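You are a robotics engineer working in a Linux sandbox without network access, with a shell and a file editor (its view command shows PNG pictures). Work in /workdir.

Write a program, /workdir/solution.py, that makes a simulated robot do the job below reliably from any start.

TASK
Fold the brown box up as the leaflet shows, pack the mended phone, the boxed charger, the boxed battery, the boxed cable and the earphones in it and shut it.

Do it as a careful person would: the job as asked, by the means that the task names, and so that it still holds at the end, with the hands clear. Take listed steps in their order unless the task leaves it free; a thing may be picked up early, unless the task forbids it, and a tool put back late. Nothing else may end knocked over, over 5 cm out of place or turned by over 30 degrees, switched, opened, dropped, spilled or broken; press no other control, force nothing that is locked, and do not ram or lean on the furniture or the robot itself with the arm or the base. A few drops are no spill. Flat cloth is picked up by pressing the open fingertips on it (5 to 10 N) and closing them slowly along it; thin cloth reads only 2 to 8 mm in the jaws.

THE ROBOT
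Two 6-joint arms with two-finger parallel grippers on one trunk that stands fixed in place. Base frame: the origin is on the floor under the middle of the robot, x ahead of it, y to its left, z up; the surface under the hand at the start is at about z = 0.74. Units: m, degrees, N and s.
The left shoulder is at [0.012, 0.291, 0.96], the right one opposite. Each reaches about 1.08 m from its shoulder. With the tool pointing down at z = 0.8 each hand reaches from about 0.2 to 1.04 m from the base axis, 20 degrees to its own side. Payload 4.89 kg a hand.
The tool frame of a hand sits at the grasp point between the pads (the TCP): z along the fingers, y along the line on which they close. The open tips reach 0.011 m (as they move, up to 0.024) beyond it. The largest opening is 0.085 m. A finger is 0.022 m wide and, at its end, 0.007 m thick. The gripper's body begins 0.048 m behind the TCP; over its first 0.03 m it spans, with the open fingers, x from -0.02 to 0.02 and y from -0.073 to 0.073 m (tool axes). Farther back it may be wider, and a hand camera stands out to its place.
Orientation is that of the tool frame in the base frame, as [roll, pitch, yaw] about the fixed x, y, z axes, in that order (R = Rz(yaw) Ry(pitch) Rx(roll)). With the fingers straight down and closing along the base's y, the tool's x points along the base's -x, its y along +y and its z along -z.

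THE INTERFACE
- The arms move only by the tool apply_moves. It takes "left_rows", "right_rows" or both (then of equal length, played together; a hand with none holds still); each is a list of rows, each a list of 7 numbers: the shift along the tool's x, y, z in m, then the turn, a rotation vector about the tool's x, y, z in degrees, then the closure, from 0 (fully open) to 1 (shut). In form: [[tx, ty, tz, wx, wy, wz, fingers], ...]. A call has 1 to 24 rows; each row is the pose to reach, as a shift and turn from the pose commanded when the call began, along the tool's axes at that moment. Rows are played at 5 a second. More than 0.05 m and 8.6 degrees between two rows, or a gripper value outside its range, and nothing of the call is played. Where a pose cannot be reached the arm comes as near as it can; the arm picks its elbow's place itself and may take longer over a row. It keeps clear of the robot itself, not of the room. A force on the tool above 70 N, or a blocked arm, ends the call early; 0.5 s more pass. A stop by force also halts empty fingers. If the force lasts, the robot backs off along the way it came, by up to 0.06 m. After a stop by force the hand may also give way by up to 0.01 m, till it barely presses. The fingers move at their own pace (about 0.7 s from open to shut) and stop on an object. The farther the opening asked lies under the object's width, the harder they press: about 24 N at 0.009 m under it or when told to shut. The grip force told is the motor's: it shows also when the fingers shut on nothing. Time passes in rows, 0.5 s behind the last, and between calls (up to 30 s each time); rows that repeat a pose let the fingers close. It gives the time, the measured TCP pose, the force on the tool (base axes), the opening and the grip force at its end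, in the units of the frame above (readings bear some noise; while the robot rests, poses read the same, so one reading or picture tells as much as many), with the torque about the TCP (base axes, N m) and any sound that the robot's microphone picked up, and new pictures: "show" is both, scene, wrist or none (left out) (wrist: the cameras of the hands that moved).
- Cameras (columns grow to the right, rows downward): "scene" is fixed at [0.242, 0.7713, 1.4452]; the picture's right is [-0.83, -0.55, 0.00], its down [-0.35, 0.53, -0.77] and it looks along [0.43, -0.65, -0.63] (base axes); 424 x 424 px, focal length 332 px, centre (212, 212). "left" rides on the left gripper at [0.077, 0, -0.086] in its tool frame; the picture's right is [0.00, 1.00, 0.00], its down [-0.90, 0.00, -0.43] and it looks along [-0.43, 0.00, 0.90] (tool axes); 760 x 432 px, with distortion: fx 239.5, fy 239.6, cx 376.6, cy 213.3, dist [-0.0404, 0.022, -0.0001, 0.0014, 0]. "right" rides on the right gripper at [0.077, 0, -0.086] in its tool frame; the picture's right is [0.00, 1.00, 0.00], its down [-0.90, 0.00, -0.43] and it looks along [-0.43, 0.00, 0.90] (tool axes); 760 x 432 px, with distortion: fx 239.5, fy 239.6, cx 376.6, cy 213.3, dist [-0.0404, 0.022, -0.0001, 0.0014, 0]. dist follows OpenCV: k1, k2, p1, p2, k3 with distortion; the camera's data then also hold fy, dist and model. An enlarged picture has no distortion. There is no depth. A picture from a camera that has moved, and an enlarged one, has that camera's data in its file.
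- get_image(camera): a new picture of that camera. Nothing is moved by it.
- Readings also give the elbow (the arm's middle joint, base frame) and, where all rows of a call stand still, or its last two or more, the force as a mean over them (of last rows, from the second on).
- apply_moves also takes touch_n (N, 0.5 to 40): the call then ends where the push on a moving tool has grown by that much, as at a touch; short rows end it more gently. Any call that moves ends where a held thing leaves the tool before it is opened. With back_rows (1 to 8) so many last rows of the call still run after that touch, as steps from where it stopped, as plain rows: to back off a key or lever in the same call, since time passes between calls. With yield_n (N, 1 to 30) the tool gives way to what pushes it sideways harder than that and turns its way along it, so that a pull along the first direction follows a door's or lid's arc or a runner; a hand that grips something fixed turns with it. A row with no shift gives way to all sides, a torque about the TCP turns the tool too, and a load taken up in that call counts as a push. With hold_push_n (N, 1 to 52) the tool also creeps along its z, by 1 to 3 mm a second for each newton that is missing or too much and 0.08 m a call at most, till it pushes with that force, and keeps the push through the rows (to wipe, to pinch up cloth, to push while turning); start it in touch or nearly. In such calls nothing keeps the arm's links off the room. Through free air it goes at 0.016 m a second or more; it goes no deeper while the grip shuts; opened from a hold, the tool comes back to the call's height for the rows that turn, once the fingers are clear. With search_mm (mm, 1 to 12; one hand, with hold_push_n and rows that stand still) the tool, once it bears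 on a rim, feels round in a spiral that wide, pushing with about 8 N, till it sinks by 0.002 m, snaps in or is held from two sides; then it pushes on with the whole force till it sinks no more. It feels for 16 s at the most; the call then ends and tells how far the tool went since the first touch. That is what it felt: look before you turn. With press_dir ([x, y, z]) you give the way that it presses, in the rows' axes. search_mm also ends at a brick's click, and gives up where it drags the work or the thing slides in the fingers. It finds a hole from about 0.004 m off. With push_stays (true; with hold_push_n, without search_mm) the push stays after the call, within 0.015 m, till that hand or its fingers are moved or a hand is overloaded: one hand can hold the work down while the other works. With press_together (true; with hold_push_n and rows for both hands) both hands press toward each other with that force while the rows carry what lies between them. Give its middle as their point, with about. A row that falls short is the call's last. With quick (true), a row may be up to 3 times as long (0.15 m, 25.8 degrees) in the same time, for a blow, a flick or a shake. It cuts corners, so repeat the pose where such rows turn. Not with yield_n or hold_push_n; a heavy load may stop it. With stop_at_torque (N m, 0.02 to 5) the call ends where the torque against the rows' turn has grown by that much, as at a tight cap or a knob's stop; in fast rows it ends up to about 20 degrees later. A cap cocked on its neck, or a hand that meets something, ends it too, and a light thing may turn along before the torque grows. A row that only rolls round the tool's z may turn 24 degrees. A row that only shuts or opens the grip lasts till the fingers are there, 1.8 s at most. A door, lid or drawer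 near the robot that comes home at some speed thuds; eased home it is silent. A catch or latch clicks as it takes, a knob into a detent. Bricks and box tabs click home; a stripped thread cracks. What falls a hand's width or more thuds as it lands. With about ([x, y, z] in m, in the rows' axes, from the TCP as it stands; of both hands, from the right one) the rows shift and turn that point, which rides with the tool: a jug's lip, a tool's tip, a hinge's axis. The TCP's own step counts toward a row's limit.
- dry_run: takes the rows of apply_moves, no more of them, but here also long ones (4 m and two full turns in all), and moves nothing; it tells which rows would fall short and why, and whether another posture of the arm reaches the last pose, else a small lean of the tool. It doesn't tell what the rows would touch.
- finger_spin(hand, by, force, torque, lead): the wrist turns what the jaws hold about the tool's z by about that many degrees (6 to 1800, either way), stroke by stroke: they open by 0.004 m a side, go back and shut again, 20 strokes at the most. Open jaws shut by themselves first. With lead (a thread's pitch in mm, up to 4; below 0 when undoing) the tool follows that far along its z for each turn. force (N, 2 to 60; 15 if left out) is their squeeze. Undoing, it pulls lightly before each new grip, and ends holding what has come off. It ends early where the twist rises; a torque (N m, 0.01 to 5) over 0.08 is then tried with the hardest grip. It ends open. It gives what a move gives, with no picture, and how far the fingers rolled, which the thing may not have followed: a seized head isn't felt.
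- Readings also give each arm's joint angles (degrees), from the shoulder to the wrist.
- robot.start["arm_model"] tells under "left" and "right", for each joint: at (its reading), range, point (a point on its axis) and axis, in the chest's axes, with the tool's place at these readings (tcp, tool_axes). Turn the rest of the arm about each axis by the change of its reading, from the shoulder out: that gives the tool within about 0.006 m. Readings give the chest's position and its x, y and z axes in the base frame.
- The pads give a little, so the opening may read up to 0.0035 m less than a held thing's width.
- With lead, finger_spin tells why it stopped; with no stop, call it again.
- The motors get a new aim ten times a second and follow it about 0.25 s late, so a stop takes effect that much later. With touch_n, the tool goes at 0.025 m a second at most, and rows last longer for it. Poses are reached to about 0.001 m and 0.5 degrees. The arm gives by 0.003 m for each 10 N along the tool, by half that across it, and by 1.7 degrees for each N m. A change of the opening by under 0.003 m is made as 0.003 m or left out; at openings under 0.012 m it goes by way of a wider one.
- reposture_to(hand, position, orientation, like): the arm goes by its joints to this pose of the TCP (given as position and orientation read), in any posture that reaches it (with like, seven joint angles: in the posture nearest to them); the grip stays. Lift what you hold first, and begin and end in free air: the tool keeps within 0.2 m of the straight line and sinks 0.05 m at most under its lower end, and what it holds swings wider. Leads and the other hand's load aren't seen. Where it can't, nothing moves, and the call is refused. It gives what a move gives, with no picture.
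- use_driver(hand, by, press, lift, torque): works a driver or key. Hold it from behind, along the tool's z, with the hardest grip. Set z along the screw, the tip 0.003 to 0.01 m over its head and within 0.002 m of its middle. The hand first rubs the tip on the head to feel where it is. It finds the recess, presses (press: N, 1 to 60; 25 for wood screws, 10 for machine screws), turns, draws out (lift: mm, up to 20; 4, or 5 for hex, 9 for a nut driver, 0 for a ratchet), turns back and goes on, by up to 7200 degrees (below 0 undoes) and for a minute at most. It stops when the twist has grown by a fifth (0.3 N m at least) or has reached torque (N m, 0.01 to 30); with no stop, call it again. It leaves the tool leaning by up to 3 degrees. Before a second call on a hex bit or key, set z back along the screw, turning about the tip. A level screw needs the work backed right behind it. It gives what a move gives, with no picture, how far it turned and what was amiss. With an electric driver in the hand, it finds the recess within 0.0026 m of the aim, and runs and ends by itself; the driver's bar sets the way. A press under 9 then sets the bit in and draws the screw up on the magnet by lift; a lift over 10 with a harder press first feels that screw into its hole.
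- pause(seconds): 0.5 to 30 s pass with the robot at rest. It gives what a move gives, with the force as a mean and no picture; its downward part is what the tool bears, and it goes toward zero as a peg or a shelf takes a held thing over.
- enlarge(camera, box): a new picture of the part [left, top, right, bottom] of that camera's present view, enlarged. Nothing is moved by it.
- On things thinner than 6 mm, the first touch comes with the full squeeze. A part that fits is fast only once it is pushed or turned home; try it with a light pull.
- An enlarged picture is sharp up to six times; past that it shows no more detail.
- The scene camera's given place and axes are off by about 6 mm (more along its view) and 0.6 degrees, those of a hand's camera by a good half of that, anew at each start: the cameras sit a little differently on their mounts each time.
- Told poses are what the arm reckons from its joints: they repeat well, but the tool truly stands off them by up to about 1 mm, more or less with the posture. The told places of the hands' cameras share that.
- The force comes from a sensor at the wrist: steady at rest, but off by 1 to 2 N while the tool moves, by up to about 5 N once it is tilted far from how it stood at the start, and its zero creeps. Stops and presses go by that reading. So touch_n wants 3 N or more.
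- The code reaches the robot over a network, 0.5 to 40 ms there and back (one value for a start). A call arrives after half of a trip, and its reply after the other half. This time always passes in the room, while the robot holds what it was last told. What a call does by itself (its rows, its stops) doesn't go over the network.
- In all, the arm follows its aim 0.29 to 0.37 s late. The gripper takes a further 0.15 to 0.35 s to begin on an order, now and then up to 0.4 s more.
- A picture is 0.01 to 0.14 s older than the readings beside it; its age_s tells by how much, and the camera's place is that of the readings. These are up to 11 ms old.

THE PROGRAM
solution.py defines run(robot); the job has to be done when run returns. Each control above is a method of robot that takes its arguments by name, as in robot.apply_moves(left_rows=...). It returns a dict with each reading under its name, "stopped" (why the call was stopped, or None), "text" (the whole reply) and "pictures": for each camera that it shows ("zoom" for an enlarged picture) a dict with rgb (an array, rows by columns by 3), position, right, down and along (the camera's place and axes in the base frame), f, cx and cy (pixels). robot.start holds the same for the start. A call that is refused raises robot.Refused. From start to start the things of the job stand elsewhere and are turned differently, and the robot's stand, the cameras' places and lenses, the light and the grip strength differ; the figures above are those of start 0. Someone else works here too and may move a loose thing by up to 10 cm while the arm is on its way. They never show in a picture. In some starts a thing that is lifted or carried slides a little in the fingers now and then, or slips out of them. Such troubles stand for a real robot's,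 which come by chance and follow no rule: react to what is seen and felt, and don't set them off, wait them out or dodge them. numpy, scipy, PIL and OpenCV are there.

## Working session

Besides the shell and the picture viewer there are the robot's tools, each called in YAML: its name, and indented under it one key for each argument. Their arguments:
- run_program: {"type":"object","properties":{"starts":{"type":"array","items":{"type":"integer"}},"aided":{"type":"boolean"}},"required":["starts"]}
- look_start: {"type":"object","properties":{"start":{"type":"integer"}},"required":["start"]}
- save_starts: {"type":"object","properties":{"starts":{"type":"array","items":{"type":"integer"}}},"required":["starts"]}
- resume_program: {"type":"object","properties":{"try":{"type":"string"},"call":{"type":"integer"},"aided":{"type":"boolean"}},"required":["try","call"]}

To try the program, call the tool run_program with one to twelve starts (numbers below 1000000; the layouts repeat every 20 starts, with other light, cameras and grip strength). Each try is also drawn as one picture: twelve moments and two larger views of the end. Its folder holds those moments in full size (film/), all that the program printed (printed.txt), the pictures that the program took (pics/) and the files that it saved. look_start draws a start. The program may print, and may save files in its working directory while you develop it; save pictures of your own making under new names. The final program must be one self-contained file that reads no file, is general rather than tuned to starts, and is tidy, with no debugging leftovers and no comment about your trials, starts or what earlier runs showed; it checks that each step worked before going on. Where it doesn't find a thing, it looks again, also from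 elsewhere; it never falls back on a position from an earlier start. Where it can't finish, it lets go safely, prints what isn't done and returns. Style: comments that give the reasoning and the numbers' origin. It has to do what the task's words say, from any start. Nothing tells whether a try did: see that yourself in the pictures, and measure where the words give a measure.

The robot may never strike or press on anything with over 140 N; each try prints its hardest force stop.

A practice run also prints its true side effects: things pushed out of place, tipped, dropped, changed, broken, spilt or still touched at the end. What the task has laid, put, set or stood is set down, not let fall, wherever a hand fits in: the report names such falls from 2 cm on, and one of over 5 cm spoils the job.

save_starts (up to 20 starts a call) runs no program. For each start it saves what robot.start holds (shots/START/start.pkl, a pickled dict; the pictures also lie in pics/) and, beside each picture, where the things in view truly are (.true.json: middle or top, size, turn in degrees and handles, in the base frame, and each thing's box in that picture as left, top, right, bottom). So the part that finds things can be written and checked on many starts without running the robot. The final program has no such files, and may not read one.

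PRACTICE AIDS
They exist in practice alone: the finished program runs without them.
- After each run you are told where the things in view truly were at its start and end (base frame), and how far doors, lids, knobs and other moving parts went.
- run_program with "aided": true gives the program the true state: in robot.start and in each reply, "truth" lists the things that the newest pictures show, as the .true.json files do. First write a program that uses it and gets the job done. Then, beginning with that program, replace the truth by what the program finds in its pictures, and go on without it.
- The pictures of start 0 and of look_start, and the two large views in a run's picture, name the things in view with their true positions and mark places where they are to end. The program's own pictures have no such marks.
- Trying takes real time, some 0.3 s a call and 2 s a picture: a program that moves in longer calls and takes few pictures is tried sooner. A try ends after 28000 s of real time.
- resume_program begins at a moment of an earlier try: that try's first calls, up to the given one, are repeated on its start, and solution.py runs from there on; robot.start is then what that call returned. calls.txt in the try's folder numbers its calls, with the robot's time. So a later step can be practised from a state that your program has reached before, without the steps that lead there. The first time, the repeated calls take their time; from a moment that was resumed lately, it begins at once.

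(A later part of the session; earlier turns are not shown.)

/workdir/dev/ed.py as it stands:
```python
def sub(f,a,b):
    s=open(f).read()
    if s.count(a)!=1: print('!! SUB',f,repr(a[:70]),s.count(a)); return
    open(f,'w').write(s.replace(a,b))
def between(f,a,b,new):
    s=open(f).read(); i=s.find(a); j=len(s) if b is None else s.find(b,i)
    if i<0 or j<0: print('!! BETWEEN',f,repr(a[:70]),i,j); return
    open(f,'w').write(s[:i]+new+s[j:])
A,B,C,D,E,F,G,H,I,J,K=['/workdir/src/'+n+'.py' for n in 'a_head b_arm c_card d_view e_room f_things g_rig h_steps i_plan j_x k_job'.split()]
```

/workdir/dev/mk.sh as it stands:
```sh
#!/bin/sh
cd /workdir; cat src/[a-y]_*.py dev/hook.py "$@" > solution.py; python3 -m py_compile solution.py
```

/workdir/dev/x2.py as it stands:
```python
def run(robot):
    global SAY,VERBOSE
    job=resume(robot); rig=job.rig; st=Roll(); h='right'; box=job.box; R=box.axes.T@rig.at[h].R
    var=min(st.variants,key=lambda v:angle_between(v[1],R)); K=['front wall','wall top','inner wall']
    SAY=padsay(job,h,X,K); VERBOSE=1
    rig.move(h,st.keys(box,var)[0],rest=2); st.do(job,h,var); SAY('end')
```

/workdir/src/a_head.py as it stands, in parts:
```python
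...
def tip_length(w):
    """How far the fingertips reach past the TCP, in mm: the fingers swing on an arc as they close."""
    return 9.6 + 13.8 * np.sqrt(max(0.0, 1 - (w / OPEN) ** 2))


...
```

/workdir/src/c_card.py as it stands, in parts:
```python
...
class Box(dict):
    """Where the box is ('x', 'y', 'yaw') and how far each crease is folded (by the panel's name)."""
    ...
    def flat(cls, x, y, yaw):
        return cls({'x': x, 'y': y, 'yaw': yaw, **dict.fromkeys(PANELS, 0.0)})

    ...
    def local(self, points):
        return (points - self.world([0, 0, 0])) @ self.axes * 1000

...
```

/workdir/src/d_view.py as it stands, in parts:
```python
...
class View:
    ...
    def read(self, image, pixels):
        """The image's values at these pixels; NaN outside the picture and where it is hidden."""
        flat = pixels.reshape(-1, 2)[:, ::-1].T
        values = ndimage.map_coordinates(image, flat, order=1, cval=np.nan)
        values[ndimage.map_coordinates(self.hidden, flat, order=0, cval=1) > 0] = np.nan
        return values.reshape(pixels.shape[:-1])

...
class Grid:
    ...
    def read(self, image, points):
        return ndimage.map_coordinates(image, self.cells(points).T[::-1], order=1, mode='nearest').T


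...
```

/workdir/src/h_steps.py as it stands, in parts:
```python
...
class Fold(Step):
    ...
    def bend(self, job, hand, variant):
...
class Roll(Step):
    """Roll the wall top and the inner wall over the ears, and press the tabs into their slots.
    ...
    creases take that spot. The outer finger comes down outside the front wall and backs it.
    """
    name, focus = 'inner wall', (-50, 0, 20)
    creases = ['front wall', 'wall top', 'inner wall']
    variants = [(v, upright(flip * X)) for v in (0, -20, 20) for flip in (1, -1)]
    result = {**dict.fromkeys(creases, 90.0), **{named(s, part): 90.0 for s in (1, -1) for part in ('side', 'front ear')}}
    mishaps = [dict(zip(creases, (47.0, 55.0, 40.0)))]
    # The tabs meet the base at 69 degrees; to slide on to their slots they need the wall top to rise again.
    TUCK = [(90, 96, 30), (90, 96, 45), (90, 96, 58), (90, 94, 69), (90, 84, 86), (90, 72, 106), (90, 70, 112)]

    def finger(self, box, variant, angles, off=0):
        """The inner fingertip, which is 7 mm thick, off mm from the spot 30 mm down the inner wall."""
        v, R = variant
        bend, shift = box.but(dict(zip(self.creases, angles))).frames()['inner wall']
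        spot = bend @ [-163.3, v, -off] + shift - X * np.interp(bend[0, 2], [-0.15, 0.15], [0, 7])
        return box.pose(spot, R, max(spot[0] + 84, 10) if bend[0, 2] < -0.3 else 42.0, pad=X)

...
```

```bash
cd /workdir; grep -l "w22" runs/*/printed.txt | head -3; grep -h "^w[0-9]\|^open\|^press\|^touch" $(grep -l "w22" runs/*/printed.txt | head -1) | cut -c1-150; sed -i 's/\[-163.3, v, -off\]/[-171.3, v, -off]/; s/spot 30 mm down/spot 38 mm down/' src/h_steps.py; python3 - <<'E'
exec(open('/workdir/dev/ed.py').read())
sub(H,"TUCK = [(90, 96, 30), (90, 96, 45), (90, 96, 58), (90, 94, 69), (90, 84, 86), (90, 72, 106), (90, 70, 112)]","TUCK = [(90, 96, 30), (90, 96, 45), (90, 96, 58), (90, 88, 75), (90, 76, 95), (90, 66, 112), (90, 60, 124)]")
sub(H,"R, max(spot[0] + 84, 10) if bend[0, 2] < -0.3 else 42.0, pad=X)","R, max(spot[0] + 84, 10) if bend[0, 2] < -0.3 else 50.0, pad=X)")
E
dev/mk.sh dev/x2.py; python3 - <<'E'
exec(open('/workdir/dev/core.py').read())
b=Box.flat(0,0,0); st=Roll()
for a in [(52,41,2),(70,46,3),(90,52,4),(90,75,8),(90,96,12)]+st.TUCK:
    q=st.finger(b,st.variants[0],a); print(a,(b.local(q.p)+[q.w/2,0,-tip_length(q.w)]).round(1),round(q.w,1))
E
```

```text
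runs/020_start12/printed.txt
runs/023_start12/printed.txt
runs/024_start12/printed.txt
w22 [-72.9   0.6  47. ] [-2.2 -2.2 11.4] w23.2 wt=2.6 fw=88.1 iw=0.5 ls=76.7 lfe=89.1 rfe=89.0 rs=76.0
w16 [-75.8   0.5  47.1] [-2.9 -1.6 11.2] w17.7 wt=1.6 fw=88.1 iw=-0.2 ls=76.7 lfe=89.1 rfe=89.0 rs=76.0
w12 [-78.1   0.5  46.8] [-3.7 -1.5 12. ] w13.1 wt=0.9 fw=87.8 iw=-0.5 ls=76.7 lfe=89.0 rfe=89.0 rs=76.0
w8 [-79.6   0.3  46.9] [-4.  -1.2  9.7] w9.9 wt=0.6 fw=87.8 iw=-0.9 ls=76.7 lfe=89.0 rfe=88.9 rs=76.0
open [-79.2   0.4  46.7] [-1.4 -1.  12.8] w40.0 wt=6.6 fw=82.5 iw=4.2 ls=76.7 lfe=87.4 rfe=87.3 rs=76.0
(52, 41, 2) [-114.     0.    81.7] 50.0
(70, 46, 3) [-83.8   0.   83.9] 50.0
(90, 52, 4) [-52.5   0.   73.2] 50.0
(90, 75, 8) [-43.7   0.   54.4] 50.0
(90, 96, 12) [-38.1   0.   35.5] 45.9
(90, 96, 30) [-43.1   0.   24.7] 40.9
(90, 96, 45) [-49.7   0.   17.2] 34.3
(90, 96, 58) [-56.7   0.   12.3] 27.3
(90, 88, 75) [-62.2   0.   10.8] 21.8
(90, 76, 95) [-67.5   0.   10.8] 16.5
(90, 66, 112) [-72.5   0.   11.3] 11.5
(90, 60, 124) [-76.8   0.   11.9] 10
```

```bash
cd /workdir; grep -h "^w[0-9]\|^open\|^press\|^touch" runs/023_start12/printed.txt runs/024_start12/printed.txt | cut -c1-120
```

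```text
w22 [-73.   0.  38.] [-3.  -1.7  1.9] w22.1 wt=96.1 iw=61.5 fw=89.3 ls=90.1 lfe=89.6 rfe=89.6 rs=90.1
w16 [-75.   0.  38.] [ 1.2 -0.3  1.4] w19.1 wt=87.0 iw=76.0 fw=88.5 ls=90.1 lfe=89.5 rfe=89.5 rs=90.1
w12 [-77.   0.  39.] [ 3.2 -0.3  3.7] w15.6 wt=76.8 iw=92.1 fw=88.7 ls=90.1 lfe=89.5 rfe=89.5 rs=90.1
w8 [-80.   0.  39.] [-0.9 -2.1  4.3] w9.2 wt=71.4 iw=108.7 fw=89.9 ls=90.1 lfe=89.6 rfe=89.6 rs=90.1
open [-79.   0.  36.] [ 0.2 -0.4 -0.1] w40.5 wt=77.7 iw=101.2 fw=89.5 ls=90.1 lfe=89.6 rfe=89.6 rs=90.1
w22 [-73.   0.  38.] [0.9 0.1 2.1] w32.4 wt=94.6 iw=54.2 fw=88.2 ls=90.1 rs=90.1
w16 [-76.   0.  39.] [-0.2  0.5  1.6] w18.9 wt=84.9 iw=79.1 fw=88.5 ls=90.1 rs=90.1
w14 [-76.   0.  39.] [ 2.6 -0.2  0.9] w17.7 wt=81.8 iw=83.9 fw=88.5 ls=90.1 rs=90.1
w12 [-77.   0.  39.] [ 1.9 -0.2  1.6] w15.2 wt=75.4 iw=94.5 fw=88.8 ls=90.1 rs=90.1
w10 [-78.   0.  39.] [ 2.9 -0.4  1.4] w14.0 wt=72.5 iw=99.7 fw=89.1 ls=90.1 rs=90.1
w8 [-79.   0.  39.] [-0.3 -0.6 -0.1] w9.7 wt=73.8 iw=106.4 fw=89.8 ls=90.1 rs=90.1
open [-80.  -0.  36.] [-0.1 -0.4 -0.1] w39.6 wt=78.3 iw=100.6 fw=89.5 ls=90.1 rs=90.1
touch [-78.   0.  72.] [-0.6 -0.1  1.5] w0.0 wt=81.0 iw=98.0 fw=89.4 ls=90.1 rs=90.1
press10 [-77.   0.  72.] [-2.  -1.5 11.5] w0.0 wt=81.0 iw=98.0 fw=90.5 ls=90.1 rs=90.1
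press20 [-77.   0.  71.] [-2.7 -3.5 20.8] w0.0 wt=86.6 iw=92.4 fw=90.6 ls=90.1 rs=90.1
press30 [-77.   0.  70.] [-4.9 -4.4 29.4] w0.0 wt=91.9 iw=87.1 fw=90.6 ls=90.1 rs=90.1
```

resume_program:
  try: "056_start0"
  call: 159
  aided: true

```text
start 0: the program ran to its end; ended at 447 s after 30 calls; force stops 0; side effects: parcel is still touched; picture: runs/059_start0/film.png
truly, at the start (base frame, m): brown box middle [0.643, 0.075, 0.741], turned -108.0 degrees; mended phone middle [0.765, -0.308, 0.754], turned 103.0 degrees; brown box inside top [0.645, 0.075, 0.743], turned -108.0 degrees; boxed charger middle [0.681, -0.349, 0.758], turned 96.0 degrees; boxed battery middle [0.662, -0.245, 0.754], turned 105.0 degrees; boxed cable middle [0.593, -0.365, 0.755], turned 102.0 degrees; earphones middle [0.574, -0.262, 0.755], turned 94.0 degrees; brown box front wall middle [0.544, 0.108, 0.741], turned to -0.0 degrees (shut 90.0, open 0.0); brown box wall top middle [0.52, 0.116, 0.741], turned to -0.0 degrees (shut 90.0, open 0.0); brown box inner wall middle [0.495, 0.124, 0.741], turned to -0.0 degrees (shut 90.0, open 0.0); brown box right front ear middle [0.5, -0.019, 0.741], turned to -0.0 degrees (shut 90.0, open 0.0); brown box left front ear middle [0.584, 0.236, 0.741], turned to -0.0 degrees (shut 90.0, open 0.0); brown box right side middle [0.601, -0.052, 0.741], turned to 0.0 degrees (shut 90.0, open 0.0); brown box left side middle [0.685, 0.203, 0.741], turned to 0.0 degrees (shut 90.0, open 0.0); brown box back wall middle [0.742, 0.043, 0.741], turned to -0.0 degrees (shut 90.0, open 0.0); brown box right back ear middle [0.7, -0.084, 0.741], turned to 0.0 degrees (shut 90.0, open 0.0)
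truly, at the end (base frame, m): brown box middle [0.63, 0.076, 0.741], turned -108.0 degrees; brown box inside top [0.631, 0.076, 0.743], turned -108.0 degrees; boxed charger middle [0.681, -0.349, 0.758], turned 96.0 degrees; earphones middle [0.574, -0.262, 0.755], turned 94.0 degrees; brown box inner wall middle [0.547, 0.103, 0.793], turned to 43.7 degrees (shut 90.0, open 0.0); brown box left back ear middle [0.734, 0.134, 0.765], turned to 83.0 degrees (shut 90.0, open 0.0); brown box wall top middle [0.527, 0.109, 0.78], turned to 57.2 degrees (shut 90.0, open 0.0); brown box left side middle [0.664, 0.183, 0.764], turned to 88.1 degrees (shut 90.0, open 0.0); brown box front wall middle [0.539, 0.105, 0.759], turned to 52.2 degrees (shut 90.0, open 0.0); brown box back wall middle [0.729, 0.044, 0.742], turned to 0.0 degrees (shut 90.0, open 0.0); brown box right front ear middle [0.528, 0.021, 0.765], turned to 86.1 degrees (shut 90.0, open 0.0); brown box left front ear middle [0.579, 0.18, 0.765], turned to 85.8 degrees (shut 90.0, open 0.0); brown box right back ear middle [0.68, -0.031, 0.765], turned to 85.0 degrees (shut 90.0, open 0.0); brown box right side middle [0.595, -0.031, 0.764], turned to 88.4 degrees (shut 90.0, open 0.0); brown box lid middle [0.823, 0.014, 0.742], turned to -0.0 degrees (shut 90.0, open 0.0); brown box left lid wing middle [0.864, 0.131, 0.742], turned to 0.0 degrees (shut 90.0, open 0.0)
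truly, parts that move: brown box front wall turns from 90 (shut) to 0 (open) degrees: -0 at the start, -0 to 90.6 on the way, 52.2 at the end; brown box wall top turns from 90 (shut) to 0 (open) degrees: -0 at the start, -0 to 98.4 on the way, 57.2 at the end; brown box inner wall turns from 90 (shut) to 0 (open) degrees: -0 at the start, -0 to 84.9 on the way, 43.7 at the end; brown box right front ear turns from 90 (shut) to 0 (open) degrees: -0 at the start, -0 to 91.9 on the way, 86.1 at the end; brown box left front ear turns from 90 (shut) to 0 (open) degrees: -0 at the start, -0 to 92.3 on the way, 85.8 at the end; brown box right side turns from 90 (shut) to 0 (open) degrees: 0 at the start, 0 to 90.4 on the way, 88.4 at the end; brown box left side turns from 90 (shut) to 0 (open) degrees: 0 at the start, 0 to 90.4 on the way, 88.1 at the end; brown box back wall turns from 90 (shut) to 0 (open) degrees: -0 at the start, -0 to -0 on the way, 0 at the end
(90, 96, 30) pad [-41.2   0.8  28.4] F [ 1.5 -0.4  6.1] w42.8 fw=90.3 wt=98.2 iw=21.6 box [-0.2 -0.1] 0.2
(90, 96, 45) pad [-48.7   0.5  20.5] F [ 1.8 -0.3  5.7] w35.2 fw=90.6 wt=98.4 iw=36.2 box [-0.2 -0.1] 0.2
   stop 429.5 stopped in row 4 (right hand): the held thing left the tool; the commanded pose is now the measured one
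   stop 431.0 stopped in row 4 (right hand): the held thing left the tool; the commanded pose is now the measured one
(90, 96, 58) pad [-56.    0.6  14.4] F [3.  0.5 4.1] w28.1 fw=90.2 wt=97.9 iw=52.2 box [-0.4 -0.1] 0.1
(90, 88, 75) pad [-59.7   0.4  12.5] F [5.5 1.1 3.9] w24.0 fw=89.8 wt=97.8 iw=58.4 box [-0.6 -0.2] 0.1
(90, 76, 95) pad [-61.4   0.6  12.8] F [8.9 1.9 2.2] w22.8 fw=88.6 wt=96.3 iw=62.2 box [-0.8 -0.2] -0.0
(90, 66, 112) pad [-65.2   0.5  12.7] F [10.4  2.9  1.2] w19.6 fw=88.5 wt=85.2 iw=78.7 box [-1.6 -0.1] -0.0
(90, 60, 124) pad [-67.5   0.4  12.8] F [15.1  2.5  1.2] w18.0 fw=88.5 wt=81.2 iw=84.9 box [-2.4 -0.3] -0.4
over pad [-78.5   0.2  61.5] F [0.6 0.1 1. ] w0.0 fw=52.2 wt=58.8 iw=44.2 box [-2.4 -0.3] -0.4
   heard  47.80000000000005
end pad [-79.8  -1.   77.1] F [ 0.8 -0.5 -0.9] w0.0 fw=52.2 wt=57.2 iw=43.7 box [-2.4 -0.3] -0.4
```

```bash
cd /workdir; ls; wc -l src/*; ls dev; ls runs | tail -8; cat dev/mk.sh; cat dev/ed.py
```

```text
__pycache__
dev
overview.py
pics
runs
shots
solution.py
src
start0
   69 src/a_head.py
   80 src/b_arm.py
  115 src/c_card.py
  247 src/d_view.py
  150 src/e_room.py
  125 src/g_rig.py
  370 src/h_steps.py
  236 src/i_plan.py
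  280 src/k_job.py
 1672 total
core.py
e1.py
e10.py
e11.py
e12.py
e13.py
e14.py
e15.py
e16.py
e2.py
e3.py
e4.py
e5.py
e6.py
e7.py
e8.py
e9.py
ed.py
geom.py
hook.py
lib.py
lib0.py
mk.sh
ortho.py
prim.py
r1.py
r2.py
s1.py
show.py
t1.py
t10.py
t11.py
t12.py
t13.py
t14.py
t15.py
t16.py
t2.py
t3.py
t4.py
t5.py
t6.py
t7.py
t8.py
t9.py
tops.py
x1.py
x2.py
052_start0
053_start0
054_start0
055_start0
056_start0
057_start0
058_start0
059_start0
#!/bin/sh
cd /workdir; cat src/[a-y]_*.py dev/hook.py "$@" > solution.py; python3 -m py_compile solution.py
def sub(f,a,b):
    s=open(f).read()
    if s.count(a)!=1: print('!! SUB',f,repr(a[:70]),s.count(a)); return
    open(f,'w').write(s.replace(a,b))
def between(f,a,b,new):
    s=open(f).read(); i=s.find(a); j=len(s) if b is None else s.find(b,i)
    if i<0 or j<0: print('!! BETWEEN',f,repr(a[:70]),i,j); return
    open(f,'w').write(s[:i]+new+s[j:])
A,B,C,D,E,F,G,H,I,J,K=['/workdir/src/'+n+'.py' for n in 'a_head b_arm c_card d_view e_room f_things g_rig h_steps i_plan j_x k_job'.split()]
```

```bash
cd /workdir; cat src/a_head.py src/b_arm.py
```

```text
"""Fold the brown box as its leaflet shows, pack the five things in it and shut it.

Lengths in the robot's base frame are in metres. Lengths on the box are in millimetres, in the box's
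own frame: u from the front wall to the back wall, v to the left, z up, origin under the middle of the
base. Angles are in degrees; a crease reads 0 when flat and 90 when folded square.
"""
import itertools
from collections import namedtuple

import cv2
import numpy as np
from scipy import ndimage
from scipy.spatial import cKDTree
from scipy.spatial.transform import Rotation

X, Y, Z = np.eye(3)
HANDS = ('left', 'right')
OTHER = {'left': 'right', 'right': 'left'}
TABLE = 0.74                        # height of the bench top, from the robot's description
OPEN = 85.0                         # widest opening of the jaws, mm
CAMERA = np.array([0.077, 0, -0.086])   # a hand camera's place, and its right, down and along, in the tool's frame
CAMERA_AXES = np.array([[0, 1, 0], [-0.903, 0, -0.43], [-0.43, 0, 0.903]]).T

Pose = namedtuple('Pose', 'p R w')  # TCP position, tool axes as columns, opening in mm


class Failed(Exception):
    """A step that could not be done."""


def unit(v):
    return v / np.linalg.norm(v, axis=-1, keepdims=True)


def turn(axis, degrees):
    return cv2.Rodrigues(unit(np.asarray(axis, float)) * np.radians(degrees))[0]


def heading(degrees):
    return np.array([np.cos(np.radians(degrees)), np.sin(np.radians(degrees)), 0.0])


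def lean(toward, degrees):
    """The rotation that leans the top of an upright tool toward a level direction."""
    return turn(np.cross(Z, toward), degrees)


def upright(jaws):
    """The tool's axes with the fingers straight down, closing along a level direction."""
    return np.array([np.cross(Z, jaws), jaws, -Z]).T


def wrap(degrees):
    return (degrees + 180) % 360 - 180


def angle_between(a, b):
    return np.degrees(np.arccos(np.clip((np.trace(a.T @ b) - 1) / 2, -1, 1)))


def tip_length(w):
    """How far the fingertips reach past the TCP, in mm: the fingers swing on an arc as they close."""
    return 9.6 + 13.8 * np.sqrt(max(0.0, 1 - (w / OPEN) ** 2))


def raised(pose, metres):
    return pose._replace(p=pose.p + Z * metres)


# ---------------------------------------------------------------------------------------------- arms

class Arm:
    """Closed-form posture of one arm (elbow up) and a hull of balls round it.

    The robot keeps clear of itself but not of the room, and its wrist stands out 0.19 m sideways from
    the tool, so poses are checked against this hull before they are used.
    """
    UPPER, FORE, WRIST, TOOL, OFFSET = 0.425, 0.392, 0.1, 0.242, 0.134   # from robot.start['arm_model']
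    RADII = np.array([.056] * 4 + [.058] * 2 + [.042] * 6 + [.043] * 7 + [.042, .028]
                     + [.022] * 2 + [.017] * 2 + [.010] * 2 + [.009] * 2)
    LINKS, FOREARM, HAND, ALL_BUT_TIPS = slice(0, 16), slice(6, 13), slice(19, None), slice(0, -4)

    def __init__(self, start, name):
        self.base = np.array(start['chest position']) + start['arm_model'][name]['point'][0]
        self.inward = -1.0 if name == 'left' else 1.0

    def plane(self, p, z):
        """The wrist centre, the arm plane's forward and inward directions and the fifth joint's axis."""
        wrist = p - self.TOOL * z
        d = wrist - self.base
        far = np.maximum(np.hypot(d[..., 0], d[..., 1]), self.OFFSET)
        swing = np.arctan2(d[..., 1], d[..., 0]) - self.inward * np.arcsin(self.OFFSET / far)
        ahead = np.stack([np.cos(swing), np.sin(swing), 0 * swing], -1)
        left = np.cross(Z, ahead)
        return wrist, ahead, self.inward * left, unit(np.cross(z, left))

    def roll(self, p, R):
        """The last joint's angle: 0 with the camera toward the arm."""
        axis, x, z = self.plane(p, R[..., 2])[3], R[..., 0], R[..., 2]
        return np.degrees(np.arctan2((np.cross(-axis, x) * z).sum(-1), (-axis * x).sum(-1)))

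    def hull(self, poses):
        """Ball centres for each pose, and by how much (m) each pose lies inside the arm's own limits."""
        p, R = np.array([q.p for q in poses]), np.array([q.R for q in poses])
        half = np.array([[q.w / 2000] for q in poses])
        y, z = R[..., 1], R[..., 2]
        wrist, ahead, inward, axis = self.plane(p, z)
        d = wrist - self.WRIST * axis - self.base
        out, up = (d * ahead).sum(-1), d[:, 2]
        span = np.hypot(out, up)
        rise = np.arctan2(up, out) + np.arccos(np.clip(
            (self.UPPER ** 2 + span ** 2 - self.FORE ** 2) / (2 * self.UPPER * span), -1, 1))
        elbow = self.base + self.UPPER * (np.cos(rise)[:, None] * ahead + np.sin(rise)[:, None] * Z)
        end = self.base + out[:, None] * ahead + up[:, None] * Z
        balls = [self.base + k * (elbow - self.base) + 0.138 * inward for k in (0.4, 0.6, 0.8, 1.0)]
        balls += [elbow + k * inward for k in (0.027, 0.085)]
        balls += [elbow + k * (end - elbow) + 0.007 * inward for k in np.arange(1, 7) / 7]
        balls += [end + k * inward for k in (-0.013, 0.035, 0.085, 0.134)]
        balls += [wrist - 0.05 * axis, wrist - 0.015 * z, wrist + 0.06 * z, p - 0.095 * z]
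        balls += [p + R @ CAMERA - 0.006 * z]
        tip = p + z * [[tip_length(q.w) / 1000] for q in poses]
        for back, wide in ((0.088, 0.028 + half / 2), (0.058, 0.016 + half), (0.03, 0.004 + half), (0.009, 0.002 + half)):
            balls += [tip - back * z + wide * y, tip - back * z - wide * y]
        balls = np.stack(balls, 1)
        own = gaps(balls[:, self.HAND], self.RADII[self.HAND], balls[:, self.FOREARM], self.RADII[self.FOREARM])
        # The elbow stays 15 degrees short of straight and the last joint 10 degrees short of its stops.
        return balls, np.min([0.81 - span, span - 0.2, (165 - abs(self.roll(p, R))) / 1000, own], 0)

    def line(self, a, b):
        """Poses from a to b, one per row, that take the last joint the way round that it can go."""
        rolls = self.roll(a.p, a.R), self.roll(b.p, b.R)
        count = 1
        while True:
            k = np.arange(count + 1)[:, None] / count
            p, z = a.p + k * (b.p - a.p), unit(a.R[:, 2] + k * (b.R[:, 2] - a.R[:, 2]))
            axis, roll = self.plane(p, z)[3], np.radians(rolls[0] + k * (rolls[1] - rolls[0]))
            x = -axis * np.cos(roll) - np.cross(z, axis) * np.sin(roll)
            R = np.stack([x, np.cross(z, x), z], -1)
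            if np.linalg.norm(p[1] - p[0]) <= 0.04 and max(map(angle_between, R, R[1:])) <= 7.5:
                return [Pose(pi, Ri, b.w) for pi, Ri in zip(p[1:], R[1:])]
            count += 1 + count // 8


def gaps(a, radii_a, b, radii_b):
    """The narrowest gap between two sets of balls; leading axes broadcast."""
    d = np.linalg.norm(a[..., :, None, :] - b[..., None, :, :], axis=-1)
    return (d - radii_a[:, None] - radii_b).min((-1, -2))
```

```bash
cd /workdir; cat src/c_card.py src/g_rig.py
```

```text
# ---------------------------------------------------------------------------------------------- the box

CARD = 3.0      # thickness; the creases lie at half of it
Panel = namedtuple('Panel', 'parent hinge out outline')


def named(side, part):
    return ('left ' if side > 0 else 'right ') + part


def die_cut():
    """The flat blank, measured from overhead pictures: each panel's crease, way out and outline."""
    def across(*half):
        return list(half) + [(u, -v) for u, v in reversed(half)]

    panels = {
        'base': (None, (0, 0), X, across((-81.5, 111.5), (81.5, 111.5))),
        'front wall': ('base', (-81.5, 0), -X, across((-81.5, 112), (-126.5, 112))),
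        'wall top': ('front wall', (-126.5, 0), -X, across((-126.5, 109), (-133.3, 109))),
        'inner wall': ('wall top', (-133.3, 0), -X, across(
            (-133.3, 108.5), (-177.5, 106), (-177.5, 78), (-180.5, 76), (-180.5, 48), (-177.5, 46))),
        'back wall': ('base', (81.5, 0), X, across((81.5, 111.5), (126.8, 111.5))),
        'lid': ('back wall', (126.8, 0), X, across((126.8, 107), (280.3, 107))),
        'flap': ('lid', (280.3, 0), X, across((280.3, 101), (317, 90))),
    }
    for s in (1, -1):
        for part, parent, hinge, out, outline in (
                ('side', 'base', (0, 111.5), s * Y, [(-79.7, 111.5), (-79.7, 156.7), (79.7, 156.7), (79.7, 111.5)]),
                ('front ear', named(s, 'side'), (-78.2, 0), -X,
                 [(-78.2, 114), (-137.3, 114), (-137.3, 145), (-116, 155), (-78.2, 155)]),
                ('back ear', named(s, 'side'), (78.2, 0), X,
                 [(78.2, 114), (130.3, 114), (130.3, 145), (111, 155), (78.2, 155)]),
                ('wing', 'lid', (0, 107), s * Y,
                 [(131, 107), (134, 115), (141, 123), (156, 134), (173, 143), (259, 143), (273.5, 107)])):
            panels[named(s, part)] = (parent, (hinge[0], s * hinge[1]), out, [(u, s * v) for u, v in outline])
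    return {name: Panel(parent, np.array([*hinge, CARD / 2]), out, np.array(outline, float))
            for name, (parent, hinge, out, outline) in panels.items()}


PANELS = die_cut()


def rim_samples():
    """Points every 6 mm round each panel: the panel's index, the point and the way along the rim."""
    rows = []
    for index, panel in enumerate(PANELS.values()):
        for a, b in zip(panel.outline, np.roll(panel.outline, -1, 0)):
            count = int(np.linalg.norm(b - a) // 6)
            rows += [[index, *(a + (b - a) * (k + 0.5) / count), 0, *unit(b - a), 0] for k in range(count)]
    rows = np.array(rows)
    return rows[:, 0].astype(int), rows[:, 1:4], rows[:, 4:]


RIM_PANEL, RIM_POINT, RIM_WAY = rim_samples()


class Box(dict):
    """Where the box is ('x', 'y', 'yaw') and how far each crease is folded (by the panel's name)."""

    @classmethod
    def flat(cls, x, y, yaw):
        return cls({'x': x, 'y': y, 'yaw': yaw, **dict.fromkeys(PANELS, 0.0)})

    def but(self, changes):
        return Box({**self, **changes})

    @property
    def axes(self):
        return turn(Z, self['yaw'])

    def world(self, points):
        return np.array([self['x'], self['y'], TABLE]) + np.asarray(points) @ self.axes.T / 1000

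    def local(self, points):
        return (points - self.world([0, 0, 0])) @ self.axes * 1000

    def frames(self):
        """For each panel the rotation and shift that take it from the flat blank into the box's frame."""
        frames = {None: (np.eye(3), np.zeros(3))}
        for name, panel in PANELS.items():
            R, t = frames[panel.parent]
            bend = turn([panel.out[1], -panel.out[0], 0], self[name])
            frames[name] = (R @ bend, t + R @ (panel.hinge - bend @ panel.hinge))
        del frames[None]
        return frames

    def place(self, panels, points):
        """Points of the flat blank, each on the panel of that index, in the base frame."""
        R, t = (np.array(part)[panels] for part in zip(*self.frames().values()))
        return self.world(np.einsum('nij,nj->ni', R, points) + t)

    def rim(self):
        return self.place(RIM_PANEL, RIM_POINT + Z * CARD / 2)

    def slabs(self):
        """Each panel's outline on its outer face, its middle plane and its inner face, in the base frame."""
        origin, axes = self.world([0, 0, 0]), self.axes / 1000
        return [origin + (panel.outline @ R[:, :2].T + t + np.outer([0, CARD / 2, CARD], R[:, 2])[:, None]) @ axes.T
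                for panel, (R, t) in zip(PANELS.values(), self.frames().values())]

    def pose(self, point, R, w=0.0, pad=None):
        """The pose that puts the fingertips at a point of the box's frame, with the tool's axes R in it.

        With pad, a direction, it is the tip of the pad of the finger on that side that goes there.
        """
        side = 0 if pad is None else np.sign(R[:, 1] @ pad)
        return Pose(self.world(point - R @ [0, side * w / 2, tip_length(w)]), self.axes @ R, w)


def moved(a, b):
    """How far the corners of the base lie apart in two findings of the box."""
    corners = [[u, v, 0] for u in (-82, 82) for v in (-112, 112)]
    return np.linalg.norm(a.world(corners) - b.world(corners), axis=1).max()


# ---------------------------------------------------------------------------------------------- moving

class Rig:
    """The robot's two hands, driven by poses in the base frame."""

    def __init__(self, robot):
        self.robot, self.readings = robot, dict(robot.start)
        self.arms = {hand: Arm(robot.start, hand) for hand in HANDS}
        self.mounts = {camera: np.zeros(6) for camera in HANDS + ('scene',)}
        self.at = {hand: self.measured(hand) for hand in HANDS}   # the poses last commanded
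        self.sounds = ''

    def note(self, reply):
        self.readings.update(reply)
        self.sounds += str(reply.get('heard') or '')
        return reply

    def measured(self, hand):
        R = Rotation.from_euler('xyz', self.readings[hand + '_orientation'], degrees=True).as_matrix()
        return Pose(np.array(self.readings[hand + '_position']), R, min(self.width(hand), OPEN))

    def width(self, hand):
        return 1000 * self.readings[hand + '_grip_width']

    def force(self, hand):
        return np.array(self.readings[hand + '_ft_force'])

    def balls(self, hand):
        return self.arms[hand].hull([self.at[hand]])[0][0]

    def view(self, camera, picture=None):
        if picture is None:
            picture = self.note(self.robot.get_image(camera=camera))['pictures'][camera]
        view = View(picture, camera, self.mounts)
        for hand in HANDS:
            shown = Arm.LINKS if hand == camera else slice(None)
            view.hide(self.balls(hand)[shown], Arm.RADII[shown])
        return view

    def wait(self, seconds):
        self.note(self.robot.pause(seconds=seconds))

    def play(self, paths, step=0.04, rest=0, **options):
        """Take each hand through its poses, by at most step (m) a row, then stand for rest rows.

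        Returns why the robot stopped early, or None.
        """
        rows = {hand: [self.at[hand]] for hand in paths}
        for goals in zip(*paths.values()):
            legs = [(rows[hand][-1], goal) for hand, goal in zip(paths, goals)]
            count = int(np.ceil(max(max(np.linalg.norm(b.p - a.p) / step, angle_between(a.R, b.R) / 8, 1)
                                    for a, b in legs) - 1e-6))
            for hand, (a, b) in zip(paths, legs):
                spin = Rotation.from_matrix(a.R.T @ b.R).as_rotvec()
                rows[hand] += [Pose(a.p + (b.p - a.p) * k, a.R @ cv2.Rodrigues(spin * k)[0], b.w)
                               for k in np.arange(1, count + 1) / count]
        rows = {hand: poses[1:] + poses[-1:] * rest for hand, poses in rows.items()}
        for first in range(0, len(next(iter(rows.values()))), 24):
            batch = {hand: poses[first:first + 24] for hand, poses in rows.items()}
            stopped = self.note(self.robot.apply_moves(
                **{hand + '_rows': [self.row(hand, pose) for pose in poses] for hand, poses in batch.items()},
                **options))['stopped']
            for hand, poses in batch.items():
                goal, now, force = poses[-1], self.measured(hand), self.force(hand)
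                if 'hold_push_n' in options:
                    # The command lies deeper than the tool by the arm's give: 0.3 mm/N along it, 0.2 across.
                    goal = goal._replace(p=now.p - now.R @ ([2e-4, 2e-4, 3e-4] * (force @ now.R)))
                elif stopped:
                    goal = now._replace(w=goal.w)
                elif np.linalg.norm(now.p - goal.p) > 0.006 + 0.0004 * np.linalg.norm(force):
                    goal, stopped = now._replace(w=goal.w), 'the arm fell short of its pose'
                self.at[hand] = goal
            if stopped:
                return stopped
        return None

    def row(self, hand, pose):
        p, R, _ = self.at[hand]
        spin = np.degrees(Rotation.from_matrix(R.T @ pose.R).as_rotvec())
        return [float(value) for value in (*((pose.p - p) @ R), *spin, 1 - pose.w / OPEN)]

    def move(self, hand, *poses, **options):
        """A move that nothing is expected to stop."""
        stopped = self.play({hand: poses}, **options)
        if stopped:
            raise Failed(f'the {hand} hand was stopped: {stopped}')

    def touch(self, hand, pose, newtons=3, step=0.002):
        """Go slowly toward a pose; tells whether something was touched on the way."""
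        return self.play({hand: [pose]}, step, touch_n=newtons) is not None

    def push(self, hand, way, newtons, rows=6):
        """Creep along a direction of the base frame until the tool pushes that hard, and keep pushing."""
        self.play({hand: [self.at[hand]]}, rest=rows, hold_push_n=newtons, push_stays=True,
                  press_dir=[float(value) for value in way @ self.at[hand].R])

    def squeeze(self, hand, pose, **options):
        """A move with card between the jaws. Card that gives way reads as lost, so such a stop is gone past."""
        for _ in range(4):
            stopped = self.play({hand: [pose]}, **options)
            if not stopped:
                return
            if 'held thing' not in stopped:
                raise Failed(f'the {hand} hand was stopped: {stopped}')

    def grip(self, hand, w):
        self.squeeze(hand, self.at[hand]._replace(w=w), rest=3)

    def resync(self, hand):
        """In free air the measured pose is the commanded one; this clears what contacts have left over."""
        self.at[hand] = self.measured(hand)._replace(w=self.at[hand].w)


def aimed(eye, target, side):
    """The open hand with its camera at eye, on the given level side of the tool, looking at the target.

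    The target shows 12 degrees above the middle of the picture, clear of the fingers.
    """
    sight = unit(target - eye)
    y = unit(np.cross(sight, side))
    z = turn(y, 13) @ sight
    R = np.array([np.cross(y, z), y, z]).T
    return Pose(eye - R @ CAMERA, R, OPEN)
```

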